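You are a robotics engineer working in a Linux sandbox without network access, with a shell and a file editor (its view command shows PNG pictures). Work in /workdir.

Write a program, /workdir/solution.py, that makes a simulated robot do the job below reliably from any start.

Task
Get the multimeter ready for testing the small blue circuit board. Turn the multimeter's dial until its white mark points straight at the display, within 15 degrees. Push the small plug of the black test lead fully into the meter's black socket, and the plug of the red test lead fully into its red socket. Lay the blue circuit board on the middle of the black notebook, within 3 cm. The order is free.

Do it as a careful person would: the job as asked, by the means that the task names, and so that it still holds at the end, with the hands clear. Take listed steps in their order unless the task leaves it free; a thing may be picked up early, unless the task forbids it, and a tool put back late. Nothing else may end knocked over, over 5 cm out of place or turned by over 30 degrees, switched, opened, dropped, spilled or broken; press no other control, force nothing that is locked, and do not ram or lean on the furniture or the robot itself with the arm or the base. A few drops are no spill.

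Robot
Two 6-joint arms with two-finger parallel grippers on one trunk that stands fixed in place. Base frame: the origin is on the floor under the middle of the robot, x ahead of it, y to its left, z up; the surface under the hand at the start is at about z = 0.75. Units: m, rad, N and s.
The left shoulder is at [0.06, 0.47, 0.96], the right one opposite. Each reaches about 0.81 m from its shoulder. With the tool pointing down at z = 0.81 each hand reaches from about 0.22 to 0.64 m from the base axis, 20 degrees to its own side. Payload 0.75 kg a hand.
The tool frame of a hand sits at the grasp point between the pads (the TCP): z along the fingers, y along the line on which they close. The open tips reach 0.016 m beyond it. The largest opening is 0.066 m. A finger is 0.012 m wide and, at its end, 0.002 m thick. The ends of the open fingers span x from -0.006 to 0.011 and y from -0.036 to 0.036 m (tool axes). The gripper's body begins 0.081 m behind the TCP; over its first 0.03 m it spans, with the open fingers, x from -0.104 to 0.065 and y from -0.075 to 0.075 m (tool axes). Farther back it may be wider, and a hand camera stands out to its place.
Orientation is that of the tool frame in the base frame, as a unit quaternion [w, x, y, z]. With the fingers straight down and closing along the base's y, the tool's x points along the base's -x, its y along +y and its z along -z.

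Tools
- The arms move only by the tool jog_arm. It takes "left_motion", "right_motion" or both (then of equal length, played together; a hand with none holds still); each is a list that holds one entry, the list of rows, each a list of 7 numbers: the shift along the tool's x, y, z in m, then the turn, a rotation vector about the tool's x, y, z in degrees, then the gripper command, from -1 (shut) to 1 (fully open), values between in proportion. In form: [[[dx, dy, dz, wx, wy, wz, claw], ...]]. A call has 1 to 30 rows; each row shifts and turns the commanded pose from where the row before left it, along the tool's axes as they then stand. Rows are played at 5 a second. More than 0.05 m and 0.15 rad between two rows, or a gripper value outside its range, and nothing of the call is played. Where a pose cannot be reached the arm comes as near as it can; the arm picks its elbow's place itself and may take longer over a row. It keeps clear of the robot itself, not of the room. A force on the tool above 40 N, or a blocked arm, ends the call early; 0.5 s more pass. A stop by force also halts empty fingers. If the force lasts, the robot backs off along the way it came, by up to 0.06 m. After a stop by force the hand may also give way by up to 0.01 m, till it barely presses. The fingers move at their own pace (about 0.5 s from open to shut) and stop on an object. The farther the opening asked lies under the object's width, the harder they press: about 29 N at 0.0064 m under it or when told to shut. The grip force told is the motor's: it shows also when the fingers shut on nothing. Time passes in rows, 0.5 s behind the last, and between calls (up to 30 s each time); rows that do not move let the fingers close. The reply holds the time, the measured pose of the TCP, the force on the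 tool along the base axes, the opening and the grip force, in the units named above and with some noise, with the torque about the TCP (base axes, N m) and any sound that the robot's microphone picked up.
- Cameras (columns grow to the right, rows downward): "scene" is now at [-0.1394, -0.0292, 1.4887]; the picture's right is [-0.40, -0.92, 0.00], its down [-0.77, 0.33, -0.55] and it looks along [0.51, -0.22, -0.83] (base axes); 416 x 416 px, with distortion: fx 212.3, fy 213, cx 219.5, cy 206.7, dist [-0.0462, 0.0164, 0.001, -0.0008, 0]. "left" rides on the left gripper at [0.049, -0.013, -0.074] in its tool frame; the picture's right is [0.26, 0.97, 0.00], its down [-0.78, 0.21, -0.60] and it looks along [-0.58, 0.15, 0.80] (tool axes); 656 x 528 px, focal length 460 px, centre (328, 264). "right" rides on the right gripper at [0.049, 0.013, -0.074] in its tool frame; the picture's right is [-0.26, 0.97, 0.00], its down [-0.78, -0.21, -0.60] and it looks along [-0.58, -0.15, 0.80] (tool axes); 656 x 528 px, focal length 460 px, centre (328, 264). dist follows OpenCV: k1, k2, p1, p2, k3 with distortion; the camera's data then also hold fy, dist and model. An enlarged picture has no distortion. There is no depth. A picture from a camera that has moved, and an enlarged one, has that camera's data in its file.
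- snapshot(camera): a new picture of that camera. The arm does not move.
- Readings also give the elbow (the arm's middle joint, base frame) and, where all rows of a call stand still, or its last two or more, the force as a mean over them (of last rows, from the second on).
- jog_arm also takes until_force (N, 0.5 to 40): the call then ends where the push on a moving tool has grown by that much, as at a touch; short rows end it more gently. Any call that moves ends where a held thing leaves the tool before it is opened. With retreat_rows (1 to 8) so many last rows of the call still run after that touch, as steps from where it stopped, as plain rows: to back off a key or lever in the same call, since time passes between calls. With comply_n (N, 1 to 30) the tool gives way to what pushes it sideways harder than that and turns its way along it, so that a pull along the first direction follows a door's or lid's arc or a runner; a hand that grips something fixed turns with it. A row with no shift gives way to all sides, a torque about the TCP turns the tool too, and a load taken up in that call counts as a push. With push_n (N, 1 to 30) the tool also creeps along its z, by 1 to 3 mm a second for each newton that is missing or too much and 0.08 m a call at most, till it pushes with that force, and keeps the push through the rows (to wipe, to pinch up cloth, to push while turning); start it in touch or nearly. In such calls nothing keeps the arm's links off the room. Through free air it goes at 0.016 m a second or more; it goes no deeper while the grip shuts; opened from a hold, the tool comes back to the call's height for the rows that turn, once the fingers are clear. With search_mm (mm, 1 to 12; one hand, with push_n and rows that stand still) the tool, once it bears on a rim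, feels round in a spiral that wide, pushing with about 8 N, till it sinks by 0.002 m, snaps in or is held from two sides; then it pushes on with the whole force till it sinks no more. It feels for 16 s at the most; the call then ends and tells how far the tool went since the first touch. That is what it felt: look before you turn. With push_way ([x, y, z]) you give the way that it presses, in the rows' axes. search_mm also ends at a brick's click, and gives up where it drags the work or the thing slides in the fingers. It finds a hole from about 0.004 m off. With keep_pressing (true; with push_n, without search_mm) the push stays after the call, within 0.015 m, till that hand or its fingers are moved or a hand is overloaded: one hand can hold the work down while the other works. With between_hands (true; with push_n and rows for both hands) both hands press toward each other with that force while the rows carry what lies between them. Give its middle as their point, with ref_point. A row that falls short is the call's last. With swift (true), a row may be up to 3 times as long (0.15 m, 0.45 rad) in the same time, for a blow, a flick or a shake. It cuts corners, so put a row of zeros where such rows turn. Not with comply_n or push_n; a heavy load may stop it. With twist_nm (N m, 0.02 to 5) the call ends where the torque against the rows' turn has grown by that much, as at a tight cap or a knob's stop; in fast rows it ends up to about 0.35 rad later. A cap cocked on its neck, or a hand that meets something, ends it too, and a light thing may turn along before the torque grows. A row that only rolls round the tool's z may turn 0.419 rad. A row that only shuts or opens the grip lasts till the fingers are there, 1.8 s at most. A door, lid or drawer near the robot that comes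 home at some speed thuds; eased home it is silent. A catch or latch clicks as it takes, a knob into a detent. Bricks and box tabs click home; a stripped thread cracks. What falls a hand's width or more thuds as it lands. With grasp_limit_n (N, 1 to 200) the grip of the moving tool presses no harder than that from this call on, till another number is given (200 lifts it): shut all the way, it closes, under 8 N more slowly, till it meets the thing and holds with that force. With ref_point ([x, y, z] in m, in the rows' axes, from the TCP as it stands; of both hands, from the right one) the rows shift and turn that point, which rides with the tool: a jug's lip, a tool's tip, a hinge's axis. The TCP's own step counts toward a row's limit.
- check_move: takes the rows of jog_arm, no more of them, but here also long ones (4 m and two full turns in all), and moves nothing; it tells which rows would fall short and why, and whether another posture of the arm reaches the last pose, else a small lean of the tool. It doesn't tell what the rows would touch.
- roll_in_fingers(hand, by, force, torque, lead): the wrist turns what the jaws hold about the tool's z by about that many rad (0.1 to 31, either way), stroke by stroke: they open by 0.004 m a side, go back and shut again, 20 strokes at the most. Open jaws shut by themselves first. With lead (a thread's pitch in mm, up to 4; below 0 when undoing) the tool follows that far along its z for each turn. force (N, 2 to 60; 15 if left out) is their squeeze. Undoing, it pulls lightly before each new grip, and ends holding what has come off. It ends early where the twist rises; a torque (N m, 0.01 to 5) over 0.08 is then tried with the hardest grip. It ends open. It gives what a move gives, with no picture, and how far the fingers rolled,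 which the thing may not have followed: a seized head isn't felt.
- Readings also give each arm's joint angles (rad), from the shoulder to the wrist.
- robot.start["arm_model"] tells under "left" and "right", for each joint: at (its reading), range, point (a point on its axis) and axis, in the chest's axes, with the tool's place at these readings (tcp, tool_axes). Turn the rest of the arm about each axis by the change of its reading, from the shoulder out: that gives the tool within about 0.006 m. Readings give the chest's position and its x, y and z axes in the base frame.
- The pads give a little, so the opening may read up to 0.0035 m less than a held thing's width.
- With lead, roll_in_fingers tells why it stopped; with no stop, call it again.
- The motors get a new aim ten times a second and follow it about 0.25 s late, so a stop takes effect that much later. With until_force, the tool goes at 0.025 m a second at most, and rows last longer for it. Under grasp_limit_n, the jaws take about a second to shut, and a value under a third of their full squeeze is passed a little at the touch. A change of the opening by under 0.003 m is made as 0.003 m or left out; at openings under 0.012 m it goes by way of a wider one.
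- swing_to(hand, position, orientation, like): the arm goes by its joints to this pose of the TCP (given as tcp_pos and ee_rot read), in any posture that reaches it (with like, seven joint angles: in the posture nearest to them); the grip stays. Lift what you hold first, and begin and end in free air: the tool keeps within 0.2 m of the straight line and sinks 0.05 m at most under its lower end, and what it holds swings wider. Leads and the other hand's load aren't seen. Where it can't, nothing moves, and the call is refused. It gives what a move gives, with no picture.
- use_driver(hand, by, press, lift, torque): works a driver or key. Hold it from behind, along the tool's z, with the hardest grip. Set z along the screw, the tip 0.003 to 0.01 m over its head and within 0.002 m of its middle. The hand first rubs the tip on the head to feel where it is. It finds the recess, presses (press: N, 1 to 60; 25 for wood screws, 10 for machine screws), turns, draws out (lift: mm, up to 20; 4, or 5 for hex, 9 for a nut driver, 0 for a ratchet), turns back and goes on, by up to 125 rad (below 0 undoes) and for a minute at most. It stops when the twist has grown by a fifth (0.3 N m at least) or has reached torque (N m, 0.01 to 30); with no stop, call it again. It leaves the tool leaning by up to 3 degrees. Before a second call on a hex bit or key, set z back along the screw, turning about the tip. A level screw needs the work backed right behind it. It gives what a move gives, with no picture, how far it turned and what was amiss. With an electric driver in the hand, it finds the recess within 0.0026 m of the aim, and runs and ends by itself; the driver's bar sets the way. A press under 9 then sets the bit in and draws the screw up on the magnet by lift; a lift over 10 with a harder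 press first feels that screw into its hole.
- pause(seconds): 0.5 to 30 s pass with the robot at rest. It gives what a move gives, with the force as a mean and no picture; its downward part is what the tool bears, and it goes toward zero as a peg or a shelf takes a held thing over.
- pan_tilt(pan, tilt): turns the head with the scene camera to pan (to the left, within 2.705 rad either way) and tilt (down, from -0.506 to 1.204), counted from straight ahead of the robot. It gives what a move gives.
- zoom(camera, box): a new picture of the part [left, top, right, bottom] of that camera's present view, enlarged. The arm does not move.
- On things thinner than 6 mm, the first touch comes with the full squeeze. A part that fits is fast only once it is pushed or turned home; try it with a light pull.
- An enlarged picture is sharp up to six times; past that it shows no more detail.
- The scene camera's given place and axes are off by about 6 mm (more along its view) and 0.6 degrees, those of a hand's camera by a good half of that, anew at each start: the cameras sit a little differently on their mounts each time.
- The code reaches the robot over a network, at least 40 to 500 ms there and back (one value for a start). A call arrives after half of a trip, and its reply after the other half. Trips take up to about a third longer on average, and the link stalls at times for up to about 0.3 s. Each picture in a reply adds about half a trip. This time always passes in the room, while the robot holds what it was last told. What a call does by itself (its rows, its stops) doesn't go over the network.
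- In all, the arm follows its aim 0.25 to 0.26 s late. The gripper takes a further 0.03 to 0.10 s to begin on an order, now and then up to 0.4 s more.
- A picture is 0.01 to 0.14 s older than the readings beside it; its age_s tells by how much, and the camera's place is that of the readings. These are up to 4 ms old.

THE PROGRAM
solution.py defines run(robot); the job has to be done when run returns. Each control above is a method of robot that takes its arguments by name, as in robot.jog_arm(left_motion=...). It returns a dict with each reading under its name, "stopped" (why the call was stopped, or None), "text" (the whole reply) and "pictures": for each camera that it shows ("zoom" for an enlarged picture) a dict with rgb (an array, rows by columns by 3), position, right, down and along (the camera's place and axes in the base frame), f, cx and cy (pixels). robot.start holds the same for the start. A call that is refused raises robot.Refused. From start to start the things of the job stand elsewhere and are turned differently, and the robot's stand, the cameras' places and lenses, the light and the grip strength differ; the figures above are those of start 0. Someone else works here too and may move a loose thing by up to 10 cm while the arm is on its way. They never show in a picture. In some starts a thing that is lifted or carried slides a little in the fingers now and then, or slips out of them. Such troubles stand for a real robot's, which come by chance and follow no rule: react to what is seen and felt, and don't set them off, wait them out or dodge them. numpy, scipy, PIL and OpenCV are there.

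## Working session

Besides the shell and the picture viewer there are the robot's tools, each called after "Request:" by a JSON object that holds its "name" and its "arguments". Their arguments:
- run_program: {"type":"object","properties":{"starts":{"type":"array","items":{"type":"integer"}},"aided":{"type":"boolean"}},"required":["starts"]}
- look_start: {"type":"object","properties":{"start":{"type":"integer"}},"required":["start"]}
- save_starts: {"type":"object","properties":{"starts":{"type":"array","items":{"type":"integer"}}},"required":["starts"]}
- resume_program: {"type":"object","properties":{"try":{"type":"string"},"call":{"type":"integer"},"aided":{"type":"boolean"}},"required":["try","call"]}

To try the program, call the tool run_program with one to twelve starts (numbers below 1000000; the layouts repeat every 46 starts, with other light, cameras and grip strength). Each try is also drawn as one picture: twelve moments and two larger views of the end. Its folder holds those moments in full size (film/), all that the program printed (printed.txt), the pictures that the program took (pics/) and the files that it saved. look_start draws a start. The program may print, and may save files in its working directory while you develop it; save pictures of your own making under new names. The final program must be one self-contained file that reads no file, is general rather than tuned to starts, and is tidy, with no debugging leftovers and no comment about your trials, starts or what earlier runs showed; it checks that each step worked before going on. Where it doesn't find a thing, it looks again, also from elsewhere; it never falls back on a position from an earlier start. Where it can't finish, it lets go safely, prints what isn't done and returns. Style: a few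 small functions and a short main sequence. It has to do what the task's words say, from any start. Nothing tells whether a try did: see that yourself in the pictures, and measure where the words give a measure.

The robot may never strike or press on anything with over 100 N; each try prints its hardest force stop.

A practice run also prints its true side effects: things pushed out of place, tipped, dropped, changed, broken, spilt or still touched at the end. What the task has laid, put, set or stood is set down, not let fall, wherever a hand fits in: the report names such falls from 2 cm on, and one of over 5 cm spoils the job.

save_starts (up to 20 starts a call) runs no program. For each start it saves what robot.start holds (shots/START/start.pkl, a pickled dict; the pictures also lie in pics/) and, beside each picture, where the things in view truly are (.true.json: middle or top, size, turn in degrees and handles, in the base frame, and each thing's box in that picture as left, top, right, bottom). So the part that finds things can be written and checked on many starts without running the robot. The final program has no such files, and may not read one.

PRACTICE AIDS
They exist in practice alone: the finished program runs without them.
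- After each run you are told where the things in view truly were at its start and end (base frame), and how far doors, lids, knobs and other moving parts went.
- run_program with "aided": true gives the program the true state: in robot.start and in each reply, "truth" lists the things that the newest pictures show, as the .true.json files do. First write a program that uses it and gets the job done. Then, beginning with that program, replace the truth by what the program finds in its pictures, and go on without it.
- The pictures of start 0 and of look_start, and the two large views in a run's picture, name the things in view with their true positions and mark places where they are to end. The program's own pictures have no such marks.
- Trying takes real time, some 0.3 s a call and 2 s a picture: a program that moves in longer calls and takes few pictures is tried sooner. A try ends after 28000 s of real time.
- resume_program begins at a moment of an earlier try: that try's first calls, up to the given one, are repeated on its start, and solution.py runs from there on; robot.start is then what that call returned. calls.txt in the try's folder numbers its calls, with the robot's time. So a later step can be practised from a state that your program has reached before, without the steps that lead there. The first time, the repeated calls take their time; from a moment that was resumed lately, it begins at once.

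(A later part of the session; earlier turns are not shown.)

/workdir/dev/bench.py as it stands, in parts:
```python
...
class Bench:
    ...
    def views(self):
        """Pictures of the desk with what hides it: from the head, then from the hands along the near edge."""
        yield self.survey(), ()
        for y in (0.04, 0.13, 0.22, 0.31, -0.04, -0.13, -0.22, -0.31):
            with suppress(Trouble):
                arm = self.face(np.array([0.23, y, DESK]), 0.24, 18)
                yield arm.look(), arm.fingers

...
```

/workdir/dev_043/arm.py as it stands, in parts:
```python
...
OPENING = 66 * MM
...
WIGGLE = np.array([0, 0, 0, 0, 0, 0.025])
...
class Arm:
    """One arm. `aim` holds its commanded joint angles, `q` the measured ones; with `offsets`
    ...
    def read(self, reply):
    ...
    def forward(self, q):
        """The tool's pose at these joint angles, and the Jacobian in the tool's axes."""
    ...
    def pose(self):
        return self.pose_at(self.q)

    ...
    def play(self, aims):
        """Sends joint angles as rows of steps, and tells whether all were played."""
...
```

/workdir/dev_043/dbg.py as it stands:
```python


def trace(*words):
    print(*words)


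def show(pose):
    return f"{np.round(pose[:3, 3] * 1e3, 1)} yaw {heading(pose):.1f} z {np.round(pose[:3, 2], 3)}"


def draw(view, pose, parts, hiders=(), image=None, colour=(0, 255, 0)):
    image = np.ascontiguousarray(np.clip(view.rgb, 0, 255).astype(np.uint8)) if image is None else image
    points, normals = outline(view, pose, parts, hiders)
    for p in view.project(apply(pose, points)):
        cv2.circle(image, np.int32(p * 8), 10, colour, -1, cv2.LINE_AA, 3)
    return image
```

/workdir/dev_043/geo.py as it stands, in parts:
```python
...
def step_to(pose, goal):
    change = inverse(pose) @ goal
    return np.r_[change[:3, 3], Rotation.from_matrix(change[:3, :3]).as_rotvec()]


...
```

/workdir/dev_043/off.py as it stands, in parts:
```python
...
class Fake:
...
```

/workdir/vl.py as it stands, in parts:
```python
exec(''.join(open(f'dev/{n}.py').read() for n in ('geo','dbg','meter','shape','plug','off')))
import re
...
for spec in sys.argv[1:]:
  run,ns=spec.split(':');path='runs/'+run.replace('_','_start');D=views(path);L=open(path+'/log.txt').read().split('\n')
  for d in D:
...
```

```bash
cd /workdir; cat > jl.py <<'E'
exec(''.join(open(f'dev/{n}.py').read() for n in ('geo','dbg','meter','shape','plug','off')))
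run='runs/'+sys.argv[1].replace('_','_start');L=open(run+'/log.txt').read().split('\n')
for d in views(run,'notes'):
    if d['tag']=='jog' and d['arm']==sys.argv[2] and int(sys.argv[3])<=d['line']<=int(sys.argv[4]):
        print(d['line'],np.round((d['aim']-d['q'])*1e3).astype(int),np.round(d['q'],2),np.round(d['J'][0][:3,3]*1e3).astype(int),d['force'],L[d['line']-1][:40])
E
python3 jl.py 044_68 right 200 800 | cut -c1-190 | head -70
```

```text
212 [ 14  37  60  11  19 -10] [ 0.91  0.56  1.52 -0.02  1.37 -0.01] [ 316 -146  848] [-10.3 -14.4  -0.1]   travel right 0.81 [ 299.3 -152.8  814.
216 [  4 -41  24 -44 121  30] [ 0.9   0.32  2.11  0.07  0.48 -0.18] [ 297 -159  803] [ 9.1 11.5 -6.2]   travel right 0.81 [ 290.6 -172.9  807.
216 [  5 -29  10 -28 101  16] [ 0.9   0.32  2.11  0.08  0.48 -0.19] [ 297 -159  803] [ 3.6  6.5 -7.6]   travel right 0.81 [ 290.6 -172.9  807.
218 [  6  -5  22 -16  93  -3] [ 0.91  0.35  2.14  0.04  0.43 -0.12] [ 295 -166  787] [3.8 2.  6.2] keep 49 plug
219 [  6 -34  18 -19 101   5] [ 0.91  0.35  2.14  0.06  0.45 -0.13] [ 290 -168  787] [ 6.8 10.2 -8.1]    glide [ 3.7  1.2 -4.3] [  6.   -5.   
220 [  6 -34  16 -20  99   5] [ 0.91  0.34  2.14  0.06  0.46 -0.13] [ 290 -168  790] [ 7.8  7.7 -7.2]    nudge [-3.7 -1.2  4.3] [-1.5 -1.6 -4.
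223 [  6  -6  13 -24  92  11] [ 0.91  0.39  2.14  0.05  0.41 -0.14] [ 292 -166  774] [-4.1 -5.7  5.2] keep 50 plug
224 [  5 -35  15 -16  97   1] [ 0.91  0.38  2.14  0.05  0.41 -0.13] [ 294 -164  778] [ 1.9  1.5 -8.1]    glide [-0.4 -1.4 -4.5] [  6.5  -6.2  
225 [  6 -34  15 -22  93  16] [ 0.91  0.38  2.14  0.05  0.41 -0.15] [ 293 -164  778] [-2.6 -2.  -2.3]    nudge [0.4 1.4 4.5] [ 1.1  0.7 -0.5] 
226 [  5 -30  -5 -23 110  16] [ 0.91  0.3   2.13  0.05  0.5  -0.15] [ 291 -167  804] [ -0.2   1.1 -10.1] plug shut None [ 291.7 -169.1  775.2] ya
230 [ 15  21  11  13  55 -25] [ 1.07  0.63  1.49 -0.22  1.12  2.22] [319 -82 816] [ -7.6 -13.9   3. ]   travel right 0.81 [309.7 -80.4 793.8] 
230 [  8   5  32 -13  91  -8] [ 1.07  0.69  1.47 -0.19  1.04  2.2 ] [314 -69 788] [-4.  -9.3  4.8]   travel right 0.81 [309.7 -80.4 793.8] 
231 [  8   1  37 -18  87   3] [ 1.08  0.71  1.47 -0.17  1.07  2.19] [308 -74 781] [ -7.9 -14.8   3. ]    glide [6.2 5.9 5.8] [  8.2   5.   31.
232 [ 10 -29  32 -18  94  -2] [ 1.08  0.7   1.47 -0.19  1.02  2.2 ] [315 -65 784] [10.5 17.5 -5.9]    nudge [-6.2 -5.9 -5.8] [-0.7  0.8 -0.
235 [  9 -26  30 -14  96   0] [ 1.08  0.7   1.48 -0.19  1.01  2.2 ] [316 -65 785] [ 3.5  5.7 -6.2] keep 52 stood
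235 [ 10 -21   8 -12 100  -2] [ 1.08  0.66  1.46 -0.19  1.04  2.2 ] [319 -59 807] [ 0.6  0.8 -6.5] keep 52 stood
236 [  7 -16  -6 -16 115   1] [ 1.07  0.63  1.46 -0.18  1.08  2.18] [319 -61 825] [-1.4  0.3 -6.9]    glide [5.8 4.3 8.1] [ 10.4 -21.    8.
236 [  8 -13  -5 -15 108   2] [ 1.07  0.62  1.46 -0.19  1.08  2.18] [319 -61 826] [ 2.7  5.  -6.8]    glide [5.8 4.3 8.1] [ 10.4 -21.    8.
238 [  4  15  28 -23  69  18] [ 1.01  0.91  0.9   0.02  1.64 -0.04] [326 -43 836] [-16.2 -23.1   0.1]   travel right 0.81 [327.3 -51.1 814. ] 
242 [  60   21 -146  -80  240   81] [ 0.62 -0.41  2.3   0.07  1.2  -0.22] [ 241 -327  965] [9.  8.1 1.6]   travel right 0.81 [ 250. -320. 1000.] 
260 [ 16  39 -27 -24 100   4] [ 0.66 -0.42  2.18  0.    1.35 -0.14] [ 244 -326 1003] [-2.7 -3.2 -8.2]   travel right 0.81 [ 250. -320. 1000.] 
269 [ 16  18 110  19  -9  -7] [ 0.98  0.6   1.35 -0.03  1.22 -0.98] [337 -65 861] [ -9.7 -16.5  -0.2]   travel right 0.81 [317.1 -77.  816. ] 
274 [  6 -48  37 -34 112  24] [ 0.9   0.43  1.87  0.03  0.89 -1.02] [ 301 -157  810] [ 9.1 12.8 -4.9]   travel right 0.81 [ 295.4 -171.7  816.
279 [ 28  25 -95 -46 166  28] [ 0.65 -0.41  2.25  0.03  1.27 -0.17] [ 240 -326  980] [6.9 6.8 0.3]   travel right 0.81 [ 250. -320. 1000.] 
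283 [  5  25  63 -46  28  12] [ 0.62  0.42  1.72  0.02  1.05 -1.  ] [ 400 -222  847] [-12.5 -10.1   0.6]   travel right 0.81 [ 391.8 -234.3  816.
289 [ 22  40 -88 -31 187  15] [ 0.66 -0.42  2.24  0.    1.25 -0.15] [ 247 -326  985] [10.3  5.7  1.3]   travel right 0.81 [ 250. -320. 1000.] 
342 [12 27 65 20 18 -7] [ 1.    0.42  1.75 -0.04  0.77  0.  ] [316 -79 847] [ -6.8 -12.5   2.1]   travel right 0.81 [301.8 -86.7 813.3] 
347 [  7  26  15 -36 102  12] [ 0.88  0.49  1.53  0.01  1.4  -1.03] [ 318 -153  875] [-12.4 -12.8  -0.9]   travel right 0.81 [ 315.4 -163.8  858.
352 [ 44  21 -96 -71 196  58] [ 0.63 -0.41  2.25  0.05  1.24 -0.2 ] [ 244 -323  978] [8.2 8.5 1.4]   travel right 0.81 [ 250. -320. 1000.] 
357 [  0  24  81 -43  14   1] [ 0.6   0.57  1.32  0.    1.56 -1.  ] [ 419 -221  896] [-17.3 -10.4  -2.5]   travel right 0.81 [ 413.2 -232.4  858.
362 [ 30  22 -99 -36 212  37] [ 0.65 -0.41  2.25  0.    1.23 -0.18] [ 249 -326  978] [9.4 6.6 2.5]   travel right 0.81 [ 250. -320. 1000.] 
393 [ 11  33  71  32  20 -16] [ 1.13  0.48  1.6  -0.06  1.1  -1.93] [259 -71 854] [ -6.4 -15.6   1. ]   travel right 0.81 [241.7 -80.1 815.4] 
398 [ 63   2 -94 -96 193 104] [ 0.61 -0.39  2.25  0.08  1.25 -0.24] [ 244 -322  975] [8.9 9.  0.8]   travel right 0.81 [ 250. -320. 1000.] 
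432 [ 19  12  43  56  39 -23] [ 1.25  0.22  1.76 -0.1   0.97  1.05] [211 -60 924] [ -4.1 -12.9  -0.9]   travel right 0.81 [192.6 -56.8 901.9] 
436 [  5 -38  11 -75 144  40] [ 0.98  0.07  2.07  0.05  1.04 -1.09] [ 234 -194  895] [ 7.2 12.2 -3.9]   travel right 0.81 [ 236.5 -210.7  901.
441 [ 14   5  13 -14  82  12] [ 1.17  0.25  1.74 -0.    1.22  1.  ] [ 214 -108  914] [ -5.  -15.2  -3. ]   travel right 0.81 [ 209.3 -107.4  904.
444 [ -13  -34   49 -116   89   57] [ 0.78  0.4   1.89  0.1   0.63 -0.07] [ 363 -153  818] [1.1 3.  5.8]   travel right 0.81 [ 366.7 -178.3  813.
450 [ 10  -8 -82 -33 160  11] [ 0.67 -0.38  2.24  0.01  1.27 -0.14] [ 243 -324  975] [8.7 8.9 2.1]   travel right 0.81 [ 250. -320. 1000.] 
457 [11  6 22 11 60  0] [ 1.06  0.02  2.05 -0.02  1.14  1.02] [ 219 -197  915] [ -5.2 -11.   -0.2]   travel right 0.81 [ 212.5 -194.9  904.
462 [ -3 -24 137 -60  -9  -4] [ 0.75  0.88  0.88  0.05  1.43 -0.99] [459 -84 850] [-21.9 -18.8  -1.4]   travel right 0.81 [ 455.7 -106.9  816.
467 [  2 -87 -45 -35 212  15] [ 0.87 -0.09  2.36  0.02  0.93  1.01] [ 218 -276  873] [ 9.6  9.2 -0.7]   travel right 0.81 [ 218.3 -281.7  904.
470 [  2  -4  -2 -59  46  14] [0.52 0.63 1.47 0.03 0.89 0.93] [ 506 -212  818] [-17.   -8.1   3.6]   travel right 0.81 [ 516.4 -215.8  814.
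476 [  5 -43   7 -39  94  13] [0.54 0.58 1.62 0.01 0.76 1.9 ] [ 482 -217  804] [16.6  8.2 -5.7]   travel right 0.81 [ 481.9 -220.   815.
481 [  9  24 -97 -18 166 -17] [ 0.67 -0.41  2.25 -0.01  1.27 -0.12] [ 242 -329  979] [9.9 6.2 1.9]   travel right 0.81 [ 250. -320. 1000.] 
514 [ -1  27  75  17  14 -14] [ 1.02  0.6   1.39 -0.04  1.2  -0.01] [321 -61 855] [ -9.6 -17.3  -0.3]   travel right 0.81 [311.  -72.4 815.9] 
519 [ -7 -13  54 -36  87  16] [ 0.94  0.6   1.53  0.03  1.29 -0.05] [ 303 -131  823] [3.6 6.  0. ]   travel right 0.81 [ 300.3 -153.1  814.
524 [ 23  11 -98 -56 161  32] [ 0.65 -0.4   2.25  0.04  1.26 -0.18] [ 239 -324  975] [8.8 9.2 2.3]   travel right 0.81 [ 250. -320. 1000.] 
641 [ 15   5 133   1 -25  -6] [ 1.    0.88  0.88 -0.03  1.68 -0.01] [338 -49 860] [-15.1 -24.1  -1.9]   travel right 0.81 [320.3 -58.  814. ] 
646 [  4 -63  22 -50 122  32] [ 0.93  0.45  1.88  0.03  0.88 -0.05] [ 291 -155  801] [ 7.4 12.  -6.5]   travel right 0.81 [ 289.8 -166.6  815.
651 [ 42  21 -99 -62 164  36] [ 0.63 -0.41  2.25  0.03  1.27 -0.17] [ 241 -329  977] [9.8 9.  0.7]   travel right 0.81 [ 250. -320. 1000.] 
696 [ 6 27 97 -2 -3 -6] [ 0.97  0.68  1.21 -0.03  1.29 -0.97] [357 -52 863] [-12.5 -18.9  -1. ]   travel right 0.81 [342.7 -62.  816. ] 
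703 [  9   6 -23  -7 132   7] [ 1.17  0.42  1.49 -0.02  1.26 -1.01] [242 -55 908] [ 8.1 16.6 -1.5]   travel right 0.81 [236.8 -56.  906.4] 
707 [  3  -2 -14 -35 119  22] [ 1.15  0.19  1.86  0.02  1.14 -0.01] [ 208 -131  906] [ 6.5 14.5  0.2]   travel right 0.81 [ 212.1 -133.7  906.
711 [  3 -16 -17 -54 137  28] [ 1.02 -0.03  2.17  0.03  1.06 -0.  ] [ 206 -218  900] [ 6.3 11.9  0.4]   travel right 0.81 [ 211.8 -221.3  906.
715 [ 10 -31 -29 -75 159  47] [ 0.81 -0.23  2.42  0.05  1.03 -0.  ] [ 205 -304  893] [ 6.7  9.4 -0.1]   travel right 0.81 [ 211.9 -307.3  906.
719 [ 34   9 -60 -64 124  34] [ 0.64 -0.39  2.22  0.02  1.34 -0.15] [ 238 -331  986] [-0.6  1.6 -9.4]   travel right 0.81 [ 250. -320. 1000.] 
735 [  6  -3 190  13 -45   9] [ 1.1   0.77  0.99 -0.06  1.41  0.96] [317   5 875] [-11.3 -23.   -2.9]   travel right 0.81 [295.8 -11.9 815.3] 
740 [  68  -45 -131 -110  273  119] [ 0.61 -0.34  2.29  0.07  1.18 -0.24] [ 248 -323  953] [9.6 8.7 0.7]   travel right 0.81 [ 250. -320. 1000.] 
746 [ 34 -17 -34 -56 125  39] [ 0.64 -0.37  2.19  0.01  1.34 -0.16] [ 247 -328  987] [-0.1 -1.6 -9.3]   travel right 0.81 [ 250. -320. 1000.] 
763 [ -4  -7 142 -10 -12   9] [ 1.    0.63  1.32 -0.04  1.25 -0.97] [330 -59 857] [-10.  -18.1  -0.1]   travel right 0.81 [317.1 -77.  816. ] 
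769 [-11 -83  46 -69 132  69] [ 0.92  0.46  1.86  0.03  0.9  -1.04] [ 293 -155  798] [ 9.  12.9 -5.5]   travel right 0.81 [ 295.4 -171.7  816.
774 [  59   31 -131  -84  217   89] [ 0.62 -0.42  2.29  0.04  1.25 -0.2 ] [ 239 -334  971] [9.1 8.  1.2]   travel right 0.81 [ 250. -320. 1000.] 
778 [  1  25 144   3 -16  10] [ 1.05  0.72  1.08 -0.05  1.37  0.98] [333 -18 877] [-11.8 -21.   -2. ]   travel right 0.81 [317.2 -31.3 815.3] 
784 [ -9 -29  67 -70 108  56] [1.04 0.72 1.31 0.06 1.09 0.79] [314 -19 816] [ 5.3 11.3  0.8]   travel right 0.81 [315.3 -41.9 805.3] 
784 [ -6 -29  14 -63 125  47] [1.04 0.72 1.31 0.06 1.08 0.79] [314 -20 814] [ 6.9 11.3  0.6]   travel right 0.81 [315.3 -41.9 805.3] 
786 [-12 -28  48 -59 107  42] [1.04 0.77 1.35 0.04 1.02 0.8 ] [310 -31 777] [-1.9 -0.7  4.5] keep 149 plug
787 [-12 -45  45 -60 116  40] [1.04 0.77 1.36 0.01 1.05 0.81] [312 -39 777] [ 4.5  9.  -1.7]    glide [-3.1  6.9 -8.9] [-12.2 -28.1  
788 [-10 -52  43 -60 114  42] [1.04 0.77 1.36 0.01 1.06 0.8 ] [311 -41 777] [ 7.5 13.6 -3.3]    nudge [ 3.1 -6.9  8.9] [-1.2 -2.7 -9.
789 [-10 -52  43 -59 110  41] [1.04 0.77 1.36 0.01 1.06 0.8 ] [311 -41 776] [ 7.8 14.5 -3.1]    nudge [1.2 2.7 9.3] [-2.  -4.3 -9.4] 
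790 [ -9 -52  40 -61 108  48] [1.04 0.77 1.36 0.02 1.06 0.8 ] [311 -41 776] [ 4.8  9.9 -3.2]    nudge [2.  4.3 9.4] [-2.2 -4.4 -9.4] 
```

```bash
cd /workdir; python3 jl.py 044_68 right 0 216 | cut -c1-150; cat > dr.py <<'E'
exec(''.join(open(f'dev/{n}.py').read() for n in ('geo','dbg','meter','shape','plug','off')))
for run in sorted(sum([glob.glob(f'runs/{r}_start*') for r in sys.argv[1:]],[])):
    N=[d for d in views(run,'notes') if d['tag']=='jog'];s=run[5:]
    for a in ('left','right'):
        S=np.array([d['sag'] for d in N if d['arm']==a]+[np.zeros(6)])
        s+=f"  {a} n={len(S)} max|sag| {np.round(abs(S).max(0)*1e3).astype(int)}"
    print(s)
E
python3 dr.py 041 042 043 044
```

```text
2 [ 2 -4  3 -4 -2  4] [ 0.67 -0.37  2.14  0.    1.36 -0.13] [ 250 -320 1002] [8.3 7.8 5.3]   travel right 0.81 [ 250. -320. 1000.] 
43 [ 4  8 -4 -5  3  4] [ 0.66 -0.38  2.15  0.    1.36 -0.13] [ 249 -321 1003] [ 1.1  0.9 -0.4] notebook 0.91 [628. -69. 750.] yaw 88.0 
44 [ 0  5 -5  8 -5 -6] [ 1.16  0.78  1.06 -0.04  0.85  2.  ] [316 103 869] [ -9.6 -23.1   0. ]   travel right 0.81 [314.8 104.6 861.5] 
48 [ -5 -28   7   5  -7 -10] [ 1.05  0.78  1.16  0.04  0.75 -2.  ] [366  69 844] [ 8.  15.7 -3.1]   travel right 0.81 [368.2  63.2 855.5] 
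48 [ -4 -27   7   6  -7  -7] [ 1.05  0.78  1.16  0.04  0.75 -2.  ] [366  69 844] [ 0.6  2.9 -4.9]   travel right 0.81 [368.2  63.2 855.5] 
52 [ 1  6 -5  1  1  6] [ 1.13  0.86  0.91 -0.02  1.16  0.06] [321  74 859] [-11.5 -26.   -1.2]   travel right 0.81 [321.4  66.7 854. ] 
56 [ -2 -32  11   2 -12 -12] [ 1.13  0.68  1.41 -0.03  0.62  0.07] [308  53 827] [ 9.9 20.3 -4.2]   travel right 0.81 [313.1  50.2 838.5] 
62 [-6  7 -1  2  2 -3] [ 0.91  0.77  1.15  0.02  1.52 -0.03] [348 -93 841] [-14.3 -17.7  -0.1]   travel right 0.81 [ 348.8 -102.8  832.
67 [ -4 -18  10   0  -9  -5] [ 0.87  0.5   1.81  0.18  0.57 -0.52] [349 -99 800] [ 8.2 10.8 -3.2]   travel right 0.81 [ 349.4 -105.6  797.
69 [ -3 -17   4  -8   5   7] [ 0.87  0.5   1.82  0.19  0.56 -0.53] [349 -99 800] [ 8.  11.4 -2.9] keep 15 board
69 [  2   8   6 -12   1   6] [ 0.87  0.54  1.82  0.2   0.5  -0.55] [350 -98 782] [-1.9 -2.3  4.6] keep 15 board
70 [-1  8  5 -2  3 -8] [ 0.87  0.54  1.82  0.18  0.51 -0.53] [350 -99 781] [-0.5  0.4  1.9]    glide [0.2 1.7 0. ] [  2.    7.9   5.
71 [ -2  10  -4 -12   3   8] [ 0.87  0.57  1.83  0.21  0.48 -0.56] [349 -99 770] [-9.  -8.8  3.3]    nudge [-0.2 -1.7 -0. ] [-0.1  0.2 -0.
72 [ -2   8  -1 -11  -1   9] [ 0.87  0.57  1.82  0.21  0.49 -0.56] [350 -99 770] [ -9.  -11.6   3.4]    glide [-1.   0.8  0.8] [ -2.4   9.9  
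73 [ -1 -26  -1  -6   0   1] [ 0.87  0.52  1.82  0.18  0.56 -0.53] [ 347 -102  790] [ 4.8  4.9 -6.7] board shut None [ 348.1 -103.3  766.2] y
74 [-3  5 -6 -9 -3  2] [ 0.63  0.92  1.11  0.01  0.39 -0.03] [608 -72 817] [-18.7 -13.9   4.5]   travel right 0.81 [608.8 -78.  802.3] 
75 [ -4  14  -3 -12  -2  -6] [ 0.63  0.97  1.09  0.01  0.34 -0.03] [611 -71 792] [-12.8  -8.9   8.5] board over None [607.4 -76.5 809.4] yaw 
76 [ -6  18   2 -17   0  -9] [ 0.63  0.97  1.09 -0.    0.34 -0.02] [611 -70 791] [-18.1 -11.6  10.3]    glide [0.6 2.4 6.1] [ -4.1  14.   -2.
77 [ -8  23   5 -21   8  -5] [ 0.63  0.97  1.08 -0.02  0.35 -0.03] [611 -70 791] [-3.2 -0.7 10.7]    nudge [-0.6 -2.4 -6.1] [1.3 2.8 5.2] 
78 [-11  19   9 -13   5 -15] [ 0.63  0.97  1.08 -0.04  0.36 -0.02] [611 -71 791] [-8.  -4.6  9.9]    nudge [-1.3 -2.8 -5.2] [1.4 3.2 5.3] 
79 [-11  26  11 -21   8  -3] [ 0.63  0.97  1.08 -0.05  0.36 -0.03] [611 -70 791] [-9.6 -4.1 11. ]    nudge [-1.4 -3.2 -5.3] [1.1 2.1 5.3] 
82 [-11  26  11 -18   9   2] [ 0.63  0.97  1.08 -0.05  0.36 -0.03] [611 -70 791] [-3.9 -4.1  1. ] keep 16 laid
82 [  3 -15 -66 -39 102  20] [ 0.63  0.91  1.22 -0.04  0.25 -0.05] [598 -78 793] [19.4 15.4 -8.2] keep 16 laid
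83 [  1 -14 -59 -43 106  31] [ 0.63  0.88  1.28 -0.03  0.29 -0.07] [583 -90 787] [15.6 11.6 -8.3]    glide [-5.4 -1.9 -9. ] [  2.8 -15.2 -
83 [  4 -12 -13 -50 105  34] [ 0.63  0.87  1.28 -0.02  0.29 -0.08] [584 -91 788] [11.7  9.3 -7.7]    glide [-5.4 -1.9 -9. ] [  2.8 -15.2 -
84 [  25   74 -150  -17  188   23] [ 0.65 -0.45  2.3  -0.01  1.26 -0.15] [ 237 -340  975] [11.1  5.5  1.6]   travel right 0.81 [ 250. -320. 1000.] 
88 [ 10  55 -31 -30 105  18] [ 0.66 -0.43  2.18  0.01  1.35 -0.15] [ 243 -326 1005] [-7.4 -5.7 -8.2]   travel right 0.81 [ 250. -320. 1000.] 
91 [  2   6 117  16 -15   2] [ 1.01  0.65  1.32 -0.04  0.97 -0.01] [354  -9 854] [ -7.9 -12.1   0.8]   travel right 0.81 [338.8 -23.7 813.3] 
94 [  43    0 -115  -72  216   70] [ 0.63 -0.38  2.26  0.06  1.22 -0.21] [ 245 -321  969] [9.5 9.5 1.4]   travel right 0.81 [ 250. -320. 1000.] 
97 [ 6 17 48  3 37 -5] [ 0.91  0.38  1.83 -0.02  0.99 -0.  ] [ 304 -160  837] [ -8.5 -12.4   0.8]   travel right 0.81 [ 293.5 -166.4  815.
100 [ 8 27 45 -5 54  2] [ 1.02  0.85  0.94 -0.01  1.38 -0.02] [352  -2 848] [-14.  -23.9  -1.6]   travel right 0.81 [342.4 -10.1 815.9] 
104 [  46   25 -121  -69  208   67] [ 0.63 -0.4   2.27  0.07  1.22 -0.22] [ 243 -322  973] [8.  7.6 0.8]   travel right 0.81 [ 250. -320. 1000.] 
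133 [ 15  30  65  32   7 -18] [ 1.01  0.61  1.39 -0.04  0.93  0.  ] [352 -20 851] [-10.2 -17.9  -0.6]   travel right 0.81 [334.2 -24.3 813.3] 
138 [  47   31 -111  -64  195   67] [ 0.62 -0.41  2.26  0.06  1.23 -0.22] [ 244 -323  977] [9.2 9.  0.7]   travel right 0.81 [ 250. -320. 1000.] 
212 [ 14  37  60  11  19 -10] [ 0.91  0.56  1.52 -0.02  1.37 -0.01] [ 316 -146  848] [-10.3 -14.4  -0.1]   travel right 0.81 [ 299.3 -152.8  814.
216 [  4 -41  24 -44 121  30] [ 0.9   0.32  2.11  0.07  0.48 -0.18] [ 297 -159  803] [ 9.1 11.5 -6.2]   travel right 0.81 [ 290.6 -172.9  807.
216 [  5 -29  10 -28 101  16] [ 0.9   0.32  2.11  0.08  0.48 -0.19] [ 297 -159  803] [ 3.6  6.5 -7.6]   travel right 0.81 [ 290.6 -172.9  807.
041_start0  left n=17 max|sag| [ 0 11  2  8  9  7]  right n=149 max|sag| [ 6 19 10 68 27 46]
041_start13  left n=72 max|sag| [ 5 12  5 12 12 19]  right n=65 max|sag| [ 2 11  4 13 23 13]
041_start17  left n=103 max|sag| [ 4 21  7 38 45 20]  right n=230 max|sag| [ 3 26 28 79 56 51]
041_start20  left n=94 max|sag| [ 5 12  3 13 18 15]  right n=27 max|sag| [ 1 11  2 33 11 17]
041_start21  left n=75 max|sag| [ 3 23 18 10 18 15]  right n=50 max|sag| [ 6 16 16 13 22 27]
041_start4  left n=59 max|sag| [ 1 16  6 12 19 13]  right n=51 max|sag| [ 3 16  7 34 18 17]
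041_start49  left n=40 max|sag| [ 3 19  5 13 13 23]  right n=77 max|sag| [ 4 20  6 11 17 17]
041_start6  left n=109 max|sag| [ 2 20 10 26 27 17]  right n=27 max|sag| [ 2 11  2 14  8  9]
042_start0  left n=14 max|sag| [ 0 11  2  9 19  7]  right n=125 max|sag| [ 5 16  6 24 24 29]
042_start17  left n=12 max|sag| [ 0 11  2  6  9  9]  right n=100 max|sag| [ 5 17  5 11 13 16]
042_start22  left n=89 max|sag| [ 3 15 10 18 25 18]  right n=72 max|sag| [ 2 12  6 43 43 19]
042_start23  left n=57 max|sag| [ 3 12  3 15 17 11]  right n=80 max|sag| [ 3 21 10 11 10 24]
042_start24  left n=84 max|sag| [ 6 29 28 18 25 25]  right n=32 max|sag| [ 0 11  2 11 11 14]
042_start25  left n=99 max|sag| [ 2 15  9 20 43 23]  right n=11 max|sag| [ 0 11  2  5 12  8]
042_start26  left n=60 max|sag| [ 3 13  6 28 19 23]  right n=53 max|sag| [ 1 11  8  8 12 10]
042_start4  left n=58 max|sag| [ 1 11  4 13 20 14]  right n=51 max|sag| [ 2 18  4 21 24 18]
043_start46  left n=22 max|sag| [ 0 11  2 20  6 14]  right n=145 max|sag| [ 5 20 18 27 32 56]
043_start48  left n=45 max|sag| [ 6 23  6  8 14 17]  right n=134 max|sag| [ 2 18 14 24 40 19]
043_start54  left n=326 max|sag| [  4  33  22 102 104  23]  right n=187 max|sag| [ 5 18  5 76 68 63]
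043_start56  left n=128 max|sag| [ 1 21  7 19 19 20]  right n=153 max|sag| [ 3 19 21 29 29 24]
043_start68  left n=250 max|sag| [  6  12  30 128  40  34]  right n=147 max|sag| [ 3 11  6 68 40 28]
043_start71  left n=164 max|sag| [14 22 17 33 39 27]  right n=13 max|sag| [ 0 11  2  8 15  9]
044_start54  left n=346 max|sag| [21 71 69 80 67 61]  right n=15 max|sag| [ 0 11  2  6 12  5]
044_start56  left n=123 max|sag| [11 29 16 44 96 25]  right n=150 max|sag| [ 5 13  8 20 21 28]
044_start68  left n=260 max|sag| [29 62 46 69 91 85]  right n=209 max|sag| [ 21  60  42 107 133  76]
```

```bash
cd /workdir; ls runs/044_start68; sed -n 40,62p runs/044_start68/calls.txt | cut -c1-260; sed -n 72,90p runs/044_start68/log.txt | cut -c1-250
```

```text
calls.txt
film
film.png
log.txt
notes.pkl
pics
printed.txt
solution.py
views.pkl
40 85.9 s jog_arm
41 91.4 s jog_arm
42 91.7 s snapshot
43 98.9 s jog_arm
44 100.3 s jog_arm
45 100.7 s snapshot
46 106.0 s jog_arm
47 106.2 s snapshot
48 109.6 s jog_arm
49 109.9 s snapshot
50 113.5 s jog_arm
51 114.0 s snapshot
52 118.0 s jog_arm
53 118.3 s snapshot
54 120.2 s jog_arm
55 122.2 s jog_arm
56 123.8 s jog_arm
57 125.6 s jog_arm
58 127.3 s jog_arm
59 129.5 s jog_arm
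60 134.9 s jog_arm
61 137.1 s jog_arm
62 138.8 s jog_arm
   glide [-1.   0.8  0.8] [ -2.4   9.9  -4.4 -12.2   2.9   8.5]
board shut None [ 348.1 -103.3  766.2] yaw -109.5 z [ 0.084  0.246 -0.966] [ -9.  -11.6   3.4] [0.3, -0.24, -0.09] 0.0308 29.0 []
  travel right 0.81 [608.8 -78.  802.3] yaw -144.5 z [ 0.523  0.374 -0.766]
board over None [607.4 -76.5 809.4] yaw -144.4 z [ 0.524  0.378 -0.763] [-18.7 -13.9   4.5] [0.05, 0.06, -0.01] 0.0308 29.1 []
   glide [0.6 2.4 6.1] [ -4.1  14.   -2.6 -12.2  -2.3  -6.3]
   nudge [-0.6 -2.4 -6.1] [1.3 2.8 5.2] [ -5.9  18.3   2.4 -16.7  -0.5  -9.2]
   nudge [-1.3 -2.8 -5.2] [1.4 3.2 5.3] [ -8.   23.1   4.6 -20.7   7.6  -5.5]
   nudge [-1.4 -3.2 -5.3] [1.1 2.1 5.3] [-10.6  19.4   9.2 -12.8   5.3 -15.1]
   nudge [-1.1 -2.1 -5.3] [1.  2.1 5.3] [-11.3  25.9  10.7 -21.4   7.7  -2.6]
board laid None [609.6 -75.5 783.6] yaw -140.1 z [ 0.533  0.36  -0.766] [-9.6 -4.1 11. ] [0.07, 0.06, -0.07] 0.0308 28.7 []
keep 16 laid
   glide [-5.4 -1.9 -9. ] [  2.8 -15.2 -65.8 -38.9 102.4  19.5]
  travel right 0.81 [ 250. -320. 1000.] yaw -135.0 z [ 0.  0. -1.]
keep 17 survey
board 0.8 [639. -72. 750.] yaw 40.0 z [0. 0. 1.]
notebook 0.87 [625. -69. 750.] yaw 88.0 z [0. 0. 1.]
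  travel right 0.81 [ 250. -320. 1000.] yaw -135.0 z [ 0.  0. -1.]
keep 18 survey
guess 0.81 [352.2 -10.7 750. ] yaw 20.0 z [0. 0. 1.]
```

```bash
cd /workdir; sed -n 60,76p runs/044_start68/calls.txt | cut -c1-260; cp solution.py /tmp/sol_keep.py; cat > solution.py <<'E'
def run(robot):
    print(robot.start["text"][:1500])
    print(robot.start["arm_model"]["right"]["range"] if "arm_model" in robot.start else list(robot.start))
E
```

```text
60 134.9 s jog_arm
61 137.1 s jog_arm
62 138.8 s jog_arm
63 140.5 s jog_arm
64 142.1 s jog_arm
65 143.7 s jog_arm
66 144.0 s snapshot
67 146.2 s jog_arm
68 148.1 s jog_arm
69 150.6 s jog_arm
70 152.2 s jog_arm
71 157.5 s jog_arm
72 158.8 s pan_tilt
73 159.1 s snapshot
74 159.7 s zoom
75 160.2 s zoom
76 160.7 s zoom
```

Request:
{"name": "resume_program", "arguments": {"try": "044_start68", "call": 68, "aided": true}}

```text
start 68: the program ran to its end; ended at 148 s after 0 calls; force stops 0; side effects: none; picture: runs/045_start68/film.png
truly, at the start (base frame, m): range dial middle [0.351, 0.105, 0.78], turned to 45.0 degrees (shut 0.0, open 270.0); multimeter middle [0.355, 0.104, 0.763], turned -99.0 degrees; test lead plug middle [0.355, -0.009, 0.757], turned -165.0 degrees; salvaged circuit board middle [0.351, -0.103, 0.754], turned 71.0 degrees; notebook middle [0.626, -0.069, 0.756], turned 89.0 degrees; test lead middle [0.435, 0.177, 0.753]; test probe middle [0.452, 0.24, 0.755], turned -90.0 degrees; test probe middle [0.391, -0.21, 0.756], turned -90.0 degrees; spare circuit board middle [0.47, -0.19, 0.754], turned -90.0 degrees; small battery middle [0.579, 0.188, 0.759], turned -78.0 degrees; small battery middle [0.561, 0.246, 0.759], turned -87.0 degrees; case screw middle [0.602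, 0.107, 0.756], turned 50.0 degrees; case screw middle [0.616, 0.097, 0.756], turned -50.0 degrees; small battery middle [0.595, 0.245, 0.759], turned -91.0 degrees; screw tray middle [0.625, 0.1, 0.756], turned -94.0 degrees; battery tray middle [0.61, 0.22, 0.758], turned -88.0 degrees
truly, at the end (base frame, m): range dial middle [0.35, 0.106, 0.78], turned to 135.1 degrees (shut 0.0, open 270.0); multimeter middle [0.354, 0.106, 0.763], turned -99.0 degrees; test lead plug middle [0.355, -0.009, 0.757], turned -165.0 degrees; salvaged circuit board middle [0.618, -0.068, 0.767], turned 40.0 degrees; notebook middle [0.626, -0.069, 0.756], turned 89.0 degrees; spare circuit board middle [0.47, -0.19, 0.754], turned -90.0 degrees; case screw middle [0.616, 0.097, 0.756], turned -50.0 degrees; case screw middle [0.644, 0.094, 0.756], turned -10.0 degrees; screw tray middle [0.625, 0.1, 0.756], turned -94.0 degrees; case screw middle [0.602, 0.107, 0.756], turned 50.0 degrees; case screw middle [0.629, 0.106, 0.756], turned 5.0 degrees; battery cover middle [0.75, 0.09, 0.752], turned -78.0 degrees; pencil middle [0.825, -0.135, 0.754], turned -84.0 degrees; test probe middle [0.39, -0.21, 0.756], turned -90.0 degrees; ruler middle [0.526, -0.31, 0.751], turned -90.0 degrees; parts tray middle [0.635, -0.32, 0.758], turned -92.0 degrees
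truly, parts that move: range dial turns from 0 (shut) to 270 (open) degrees: 45 at the start, 43.9 to 135.1 on the way, 135.1 at the end
clock: 148.1
left_tcp_pos: [0.2428, 0.3157, 1.0039]
left_ee_rot: [0.005, 0.389, 0.921, -0.025]
left_ft_force: [1.2, -2.0, -0.9]
left_ft_torque: [0.0, 0.0, -0.01]
left_width: 0.0661
left_gripper_force: 0.0
left_joint angles: [0.663, -0.393, 0.0, 2.154, 0.045, 1.361, -0.147]
left_elbow: [0.0131, 0.5067, 1.2598]
right_tcp_pos: [0.5976, -0.0782, 0.7927]
right_ee_rot: [0.358, -0.326, 0.87, 0.096]
right_ft_force: [19.6, 15.5, -8.9]
right_ft_torque: [-0.32, 0.27, 0.01]
right_width: 0.044
right_gripper_force: 0.0
right_joint angles: [0.634, 0.911, 0.0, 1.22, -0.038, 0.251, -0.052]
right_elbow: [0.281, -0.3082, 1.0969]
right joints allow a turn about the tool's z of: [3.142, -2.967]
chest position: [0.0002, 0.0, 0.96]
chest axes: [[1.0, 0.0, 0.0], [0.0, 1.0, 0.0], [0.0, 0.0, 1.0]]
head pan, tilt: [0.0, 0.979]
[[-3.05433, 3.05433], [-1.81514, 1.22173], [0.0, 0.0], [0.03491, 3.10669], [-3.05433, 3.05433], [-1.8326, 2.19911], [-3.05433, 3.05433]]
```

```bash
cd /workdir; grep -n "offsets\|mount" runs/044_start68/log.txt | head -14 | cut -c1-150; python3 - <<'E'
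exec(''.join(open(f'dev/{n}.py').read() for n in ('geo','dbg','meter','shape','plug','off')))
N=[d for d in views('runs/044_start68','notes') if d['tag']=='jog' and d['arm']=='right' and 74<=d['line']<=84]
for d in N: print(d['line'],np.round(d['aim'],4).tolist(),np.round(d['q'],4),np.round(d['sag'],4).tolist())
E
```

```text
8:offsets [  7.6   2.6   2.5 -40.8   0.2  15.9  -1.7  -0.2  22.8] [0.1]
12:offsets [  2.8   9.4  -8.4 -34.7   6.1   7.   -0.9  -0.4  21.1] [1.5 1.6]
16:offsets [  5.8  12.6 -13.4 -39.    8.3   9.4  -0.8   0.4  17.9] [1.  2.5 2.6]
20:offsets [  7.    6.9  -2.8 -40.2   2.1  13.2  -2.5  -1.2  20. ] [2.1 2.9 1.7 3.1]
21:mount left [ 2.  -1.1 -2.3] [0.78 0.76 0.76 0.76 0.76]
22:offsets [  6.5  14.3  -7.7 -41.2   4.1  22.   -2.5  -1.3  28.4] [0.8 1.5 1.  0.8]
47:offsets [-3.7 -6.1 -8.1  1.4 42.2 -4.1  5.3 -2.1 -5.4] [0.3]
51:offsets [-14.5  -3.1  -7.7  26.2  37.5 -64.9   1.9  -2.3  30.3] [3.9 3.9]
55:offsets [-10.    0.5 -13.9  13.6  39.2 -39.5  -1.5  -0.7  17.2] [7.5 6.1 1.1]
59:offsets [ -7.8  -5.6  -0.5   9.4  31.9 -30.   -0.5  -0.7   9.9] [8.1 7.6 0.7 3.1]
60:mount right [ 4.2  4.2 -7.7] [0.81 0.81 0.81 0.81 0.81]
61:offsets [ -3.6   8.8  -5.5 -11.4  25.8  33.7   4.   -1.7 -38.2] [1.3 1.5 1.1 1. ]
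74 [0.6239, 0.9208, 1.0991, 0.0052, 0.3863, -0.033] [ 0.6269  0.9154  1.1054  0.0139  0.3895 -0.0346] [-0.0002, -0.0105, 0.0016, -0.0062, -0.0003, 0.0013]
75 [0.6219, 0.9833, 1.089, 0.0026, 0.3422, -0.0327] [ 0.626   0.9693  1.0916  0.0148  0.3445 -0.0263] [-0.0002, -0.0105, 0.0016, -0.0087, -0.0033, 0.0016]
76 [0.6219, 0.9919, 1.089, -0.0173, 0.3438, -0.0327] [ 0.6278  0.9736  1.0866 -0.0006  0.3443 -0.0234] [-0.0002, -0.008, 0.0017, -0.0122, -0.0023, -0.0063]
77 [0.6219, 0.9977, 1.089, -0.0365, 0.3534, -0.0327] [ 0.6299  0.9745  1.0844 -0.0158  0.3458 -0.0272] [-0.0002, -0.0055, 0.0017, -0.0167, -0.0005, -0.0092]
78 [0.6219, 0.994, 1.089, -0.0577, 0.3651, -0.0327] [ 0.6325  0.9746  1.0798 -0.0449  0.3598 -0.0175] [-0.0002, -0.0055, 0.0017, -0.0207, 0.0076, -0.0055]
79 [0.6219, 1.0009, 1.089, -0.0701, 0.37, -0.0327] [ 0.6332  0.975   1.0783 -0.0487  0.3623 -0.0301] [-0.0002, -0.0055, 0.0017, -0.0128, 0.0053, -0.0151]
82 [0.6219, 1.0009, 1.089, -0.0701, 0.37, -0.0327] [ 0.6332  0.9749  1.0781 -0.0516  0.3615 -0.0343] [-0.0002, -0.0055, 0.0017, -0.0214, 0.0077, -0.0026]
82 [0.6356, 0.8961, 1.1545, -0.0767, 0.3528, -0.0325] [ 0.6329  0.9113  1.2203 -0.0378  0.2504 -0.052 ] [-0.0002, -0.0055, 0.0017, -0.0214, 0.0077, -0.0026]
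83 [0.6326, 0.8608, 1.2239, -0.0702, 0.396, -0.0393] [ 0.6315  0.875   1.2827 -0.0272  0.2895 -0.07  ] [-0.0002, -0.003, -0.0008, -0.0389, 0.1024, 0.0195]
83 [0.6326, 0.8608, 1.2694, -0.0702, 0.396, -0.0425] [ 0.6283  0.8732  1.2828 -0.0205  0.2913 -0.0766] [-0.0002, -0.003, -0.0008, -0.043, 0.1065, 0.0275]
84 [0.6723, -0.3767, 2.148, -0.0317, 1.4449, -0.1235] [ 0.6475 -0.4511  2.2978 -0.0149  1.2565 -0.1466] [-0.0002, -0.003, -0.0008, -0.043, 0.1065, 0.0275]
```

```bash
cd /workdir; cat > dev/e21.py <<'E'


def run(robot):
    robot.start["pictures"] = robot.snapshot(camera="right")["pictures"]
    arm = Arm(robot, "right")
    arm.aim = np.array([0.6219, 1.0009, 1.089, -0.0701, 0.37, -0.0327])
    arm.claw = 2 * 0.044 / OPENING - 1
    end = np.array([0.6356, 0.8961, 1.1545, -0.0767, 0.3528, -0.0325])
    start = arm.aim + [0.013, -0.051, 0, 0, 0, 0]
    print(np.round((arm.aim - arm.q) * 1e3), arm.force)
    for aim in [arm.aim, *np.linspace(start, end, 3), end + WIGGLE, end]:
        arm.play([aim, aim, aim])
        print(np.round((arm.aim - arm.q) * 1e3), np.round(arm.q, 3), arm.force, [l for l in arm.reply["text"].split("\n") if not l.startswith(("left", "right_", "chest", "head", "truth"))])
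E
cd dev; cat geo.py dbg.py meter.py shape.py plug.py held.py arm.py xlib.py e21.py > ../solution.py
```

```text
(no output)
```

Request:
{"name": "resume_program", "arguments": {"try": "044_start68", "call": 67, "aided": true}}

```text
start 68: the program ran to its end; ended at 156 s after 7 calls; force stops 0; side effects: none; picture: runs/046_start68/film.png
truly, at the start (base frame, m): range dial middle [0.351, 0.105, 0.78], turned to 45.0 degrees (shut 0.0, open 270.0); multimeter middle [0.355, 0.104, 0.763], turned -99.0 degrees; test lead plug middle [0.355, -0.009, 0.757], turned -165.0 degrees; salvaged circuit board middle [0.351, -0.103, 0.754], turned 71.0 degrees; notebook middle [0.626, -0.069, 0.756], turned 89.0 degrees; test lead middle [0.435, 0.177, 0.753]; test probe middle [0.452, 0.24, 0.755], turned -90.0 degrees; test probe middle [0.391, -0.21, 0.756], turned -90.0 degrees; spare circuit board middle [0.47, -0.19, 0.754], turned -90.0 degrees; small battery middle [0.579, 0.188, 0.759], turned -78.0 degrees; small battery middle [0.561, 0.246, 0.759], turned -87.0 degrees; case screw middle [0.602, 0.107, 0.756], turned 50.0 degrees; case screw middle [0.616, 0.097, 0.756], turned -50.0 degrees; small battery middle [0.595, 0.245, 0.759], turned -91.0 degrees; screw tray middle [0.625, 0.1, 0.756], turned -94.0 degrees; battery tray middle [0.61, 0.22, 0.758], turned -88.0 degrees
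truly, at the end (base frame, m): range dial middle [0.35, 0.106, 0.78], turned to 135.1 degrees (shut 0.0, open 270.0); multimeter middle [0.354, 0.106, 0.763], turned -99.0 degrees; test lead plug middle [0.355, -0.009, 0.757], turned -165.0 degrees; salvaged circuit board middle [0.618, -0.068, 0.767], turned 40.0 degrees; notebook middle [0.626, -0.069, 0.756], turned 89.0 degrees; spare circuit board middle [0.47, -0.19, 0.754], turned -90.0 degrees; case screw middle [0.616, 0.097, 0.756], turned -50.0 degrees; case screw middle [0.644, 0.094, 0.756], turned -10.0 degrees; screw tray middle [0.625, 0.1, 0.756], turned -94.0 degrees; case screw middle [0.602, 0.107, 0.756], turned 50.0 degrees; case screw middle [0.629, 0.106, 0.756], turned 5.0 degrees; battery cover middle [0.75, 0.09, 0.752], turned -78.0 degrees; pencil middle [0.825, -0.135, 0.754], turned -84.0 degrees; test probe middle [0.39, -0.21, 0.756], turned -90.0 degrees; ruler middle [0.526, -0.31, 0.751], turned -90.0 degrees; parts tray middle [0.635, -0.32, 0.758], turned -92.0 degrees
truly, parts that move: range dial turns from 0 (shut) to 270 (open) degrees: 45 at the start, 43.9 to 135.1 on the way, 135.1 at the end
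[-11.  26.  11. -19.   8.   1.] [-4.9 -4.4  0.2]
[-12.  26.  12. -19.   8.   1.] [ 0.634  0.975  1.077 -0.051  0.362 -0.034] [-3.7 -4.1  0.8] ['clock: 148.2', "right joints allow a turn about the tool's z of: [3.142, -2.967]"]
[  3.  -9. -55. -43.  97.  23.] [ 0.632  0.959  1.144 -0.027  0.273 -0.056] [19.9 16.2 -6.5] ['clock: 149.6', "right joints allow a turn about the tool's z of: [3.142, -2.967]"]
[  3. -15. -63. -57. 103.  43.] [ 0.632  0.938  1.184 -0.016  0.258 -0.076] [19.2 15.4 -8.1] ['clock: 151.1', "right joints allow a turn about the tool's z of: [3.142, -2.967]"]
[  4. -15. -65. -34. 101.  21.] [ 0.632  0.911  1.219 -0.043  0.251 -0.053] [12.5 10.4 -8. ] ['clock: 152.5', "right joints allow a turn about the tool's z of: [3.142, -2.967]"]
[  4. -14. -65. -19. 103.  11.] [ 0.632  0.91   1.22  -0.058  0.25  -0.018] [10.6  5.5 -7.4] ['clock: 154.0', "right joints allow a turn about the tool's z of: [3.142, -2.967]"]
[  4. -13. -67. -41. 105.  26.] [ 0.632  0.909  1.221 -0.036  0.247 -0.059] [18.9 14.1 -7.4] ['clock: 155.4', "right joints allow a turn about the tool's z of: [3.142, -2.967]"]
```

```bash
cd /workdir; cat > t1.py <<'E'
exec(''.join(open(f'dev/{n}.py').read() for n in ('geo','dbg','meter','shape','plug','held','arm','off')))
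def note(*a,**k):pass
arm=Arm(Fake(),'right')
F=lambda q:arm.forward(np.array(q))[0]
a0=np.array([0.6219, 1.0009, 1.089, -0.0701, 0.37, -0.0327]);a1=a0+[0.013,-0.051,0,0,0,0]
for n,q in [('aim0',a0),('q0',[ 0.634,0.975,1.077,-0.051,0.362,-0.034]),('aim1',a1),('q1',[0.632,0.959,1.144,-0.027,0.273,-0.056]),('aim end',[0.6356, 0.8961, 1.1545, -0.0767, 0.3528, -0.0325]),('qend',[0.632,0.909,1.221,-0.036,0.247,-0.059])]:
    print(n,show(F(q)))
print(step_to(F(a0),F(a1)))
E
python3 t1.py
```

```text
aim0 [608.4 -83.1 767.9] yaw -137.2 z [ 0.528  0.347 -0.775]
q0 [610.4 -69.8 791.1] yaw -137.5 z [ 0.547  0.38  -0.746]
aim1 [610.5 -70.7 802.4] yaw -136.2 z [ 0.554  0.377 -0.742]
q1 [606.9 -71.4 787.3] yaw -137.4 z [ 0.564  0.404 -0.72 ]
aim end [604.  -75.3 814.8] yaw -135.6 z [ 0.558  0.379 -0.738]
qend [598.3 -78.1 794.1] yaw -136.4 z [ 0.564  0.402 -0.721]
[-0.0294  0.0055 -0.0213 -0.0034 -0.0518 -0.0086]
```

```bash
cd /workdir; cat > dev/e21.py <<'E'


def run(robot):
    robot.start["pictures"] = robot.snapshot(camera="right")["pictures"]
    arm = Arm(robot, "right")
    arm.aim = np.array([0.6219, 1.0009, 1.089, -0.0701, 0.37, -0.0327])
    arm.claw = 2 * 0.044 / OPENING - 1
    for step in [-0.002, -0.005, -0.01, -0.01, -0.01, -0.01, -0.02, -0.05, -0.1]:
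        aim = arm.aim + [0, step, 0, 0, 0, 0]
        arm.play([aim, aim, aim])
        print(np.round((arm.aim - arm.q) * 1e3), np.round(arm.q, 3), arm.force, np.round(arm.pose[:3, 3] * 1e3))
E
cd dev; cat geo.py dbg.py meter.py shape.py plug.py held.py arm.py xlib.py e21.py > ../solution.py
```

```text
(no output)
```

Request:
{"name": "resume_program", "arguments": {"try": "044_start68", "call": 67, "aided": true}}

```text
start 68: the program ran to its end; ended at 160 s after 10 calls; force stops 0; side effects: none; picture: runs/047_start68/film.png
truly, at the start (base frame, m): range dial middle [0.351, 0.105, 0.78], turned to 45.0 degrees (shut 0.0, open 270.0); multimeter middle [0.355, 0.104, 0.763], turned -99.0 degrees; test lead plug middle [0.355, -0.009, 0.757], turned -165.0 degrees; salvaged circuit board middle [0.351, -0.103, 0.754], turned 71.0 degrees; notebook middle [0.626, -0.069, 0.756], turned 89.0 degrees; test lead middle [0.435, 0.177, 0.753]; test probe middle [0.452, 0.24, 0.755], turned -90.0 degrees; test probe middle [0.391, -0.21, 0.756], turned -90.0 degrees; spare circuit board middle [0.47, -0.19, 0.754], turned -90.0 degrees; small battery middle [0.579, 0.188, 0.759], turned -78.0 degrees; small battery middle [0.561, 0.246, 0.759], turned -87.0 degrees; case screw middle [0.602, 0.107, 0.756], turned 50.0 degrees; case screw middle [0.616, 0.097, 0.756], turned -50.0 degrees; small battery middle [0.595, 0.245, 0.759], turned -91.0 degrees; screw tray middle [0.625, 0.1, 0.756], turned -94.0 degrees; battery tray middle [0.61, 0.22, 0.758], turned -88.0 degrees
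truly, at the end (base frame, m): range dial middle [0.35, 0.106, 0.78], turned to 135.1 degrees (shut 0.0, open 270.0); multimeter middle [0.354, 0.106, 0.763], turned -99.0 degrees; test lead plug middle [0.355, -0.009, 0.757], turned -165.0 degrees; salvaged circuit board middle [0.619, -0.068, 0.767], turned 40.0 degrees; notebook middle [0.626, -0.069, 0.756], turned 89.0 degrees; case screw middle [0.644, 0.094, 0.756], turned -10.0 degrees; case screw middle [0.616, 0.097, 0.756], turned -50.0 degrees; screw tray middle [0.625, 0.1, 0.756], turned -94.0 degrees; blown fuse middle [0.632, -0.254, 0.757], turned -88.0 degrees; glass fuse middle [0.592, -0.253, 0.757], turned -98.0 degrees; case screw middle [0.629, 0.106, 0.756], turned 5.0 degrees; case screw middle [0.602, 0.107, 0.756], turned 50.0 degrees; spare circuit board middle [0.47, -0.19, 0.754], turned -90.0 degrees; pencil middle [0.825, -0.135, 0.754], turned -84.0 degrees; battery cover middle [0.75, 0.09, 0.752], turned -78.0 degrees; parts tray middle [0.635, -0.32, 0.758], turned -92.0 degrees
truly, parts that move: range dial turns from 0 (shut) to 270 (open) degrees: 45 at the start, 45 to 135.1 on the way, 135.1 at the end
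[ -7.  27. -34. -39.  94.  14.] [ 0.629  0.972  1.123 -0.031  0.276 -0.047] [10.2  9.9  9.9] [611. -71. 786.]
[ -6.  23. -38. -43.  99.  15.] [ 0.628  0.97   1.127 -0.027  0.271 -0.048] [12.1 12.   6.1] [611. -72. 787.]
[ -6.  15. -42. -41. 104.  12.] [ 0.628  0.969  1.131 -0.029  0.266 -0.044] [14.3 13.   3.6] [611. -72. 787.]
[ -6.   8. -48. -39. 109.  11.] [ 0.628  0.966  1.137 -0.031  0.261 -0.043] [16.3 13.1 -0.4] [611. -72. 787.]
[ -5.   2. -55. -41. 106.  13.] [ 0.627  0.962  1.144 -0.029  0.264 -0.046] [17.4 15.2 -2.6] [610. -74. 787.]
[ -4.  -7. -56. -27. 106.   9.] [ 0.626  0.961  1.145 -0.043  0.264 -0.042] [18.2 13.5 -5.4] [610. -75. 787.]
[  1. -19. -61. -38. 102.  27.] [ 0.621  0.953  1.15  -0.032  0.268 -0.06 ] [ 16.9  11.3 -10.2] [611. -77. 790.]
[  3.  -8. -78. -47. 108.  36.] [ 0.618  0.892  1.167 -0.023  0.262 -0.069] [19.9 16.  -6.9] [617. -76. 825.]
[   4.    8. -106.  -28.  119.   12.] [ 0.618  0.775  1.195 -0.043  0.251 -0.045] [19.6 16.4 -5.4] [622. -73. 895.]
```

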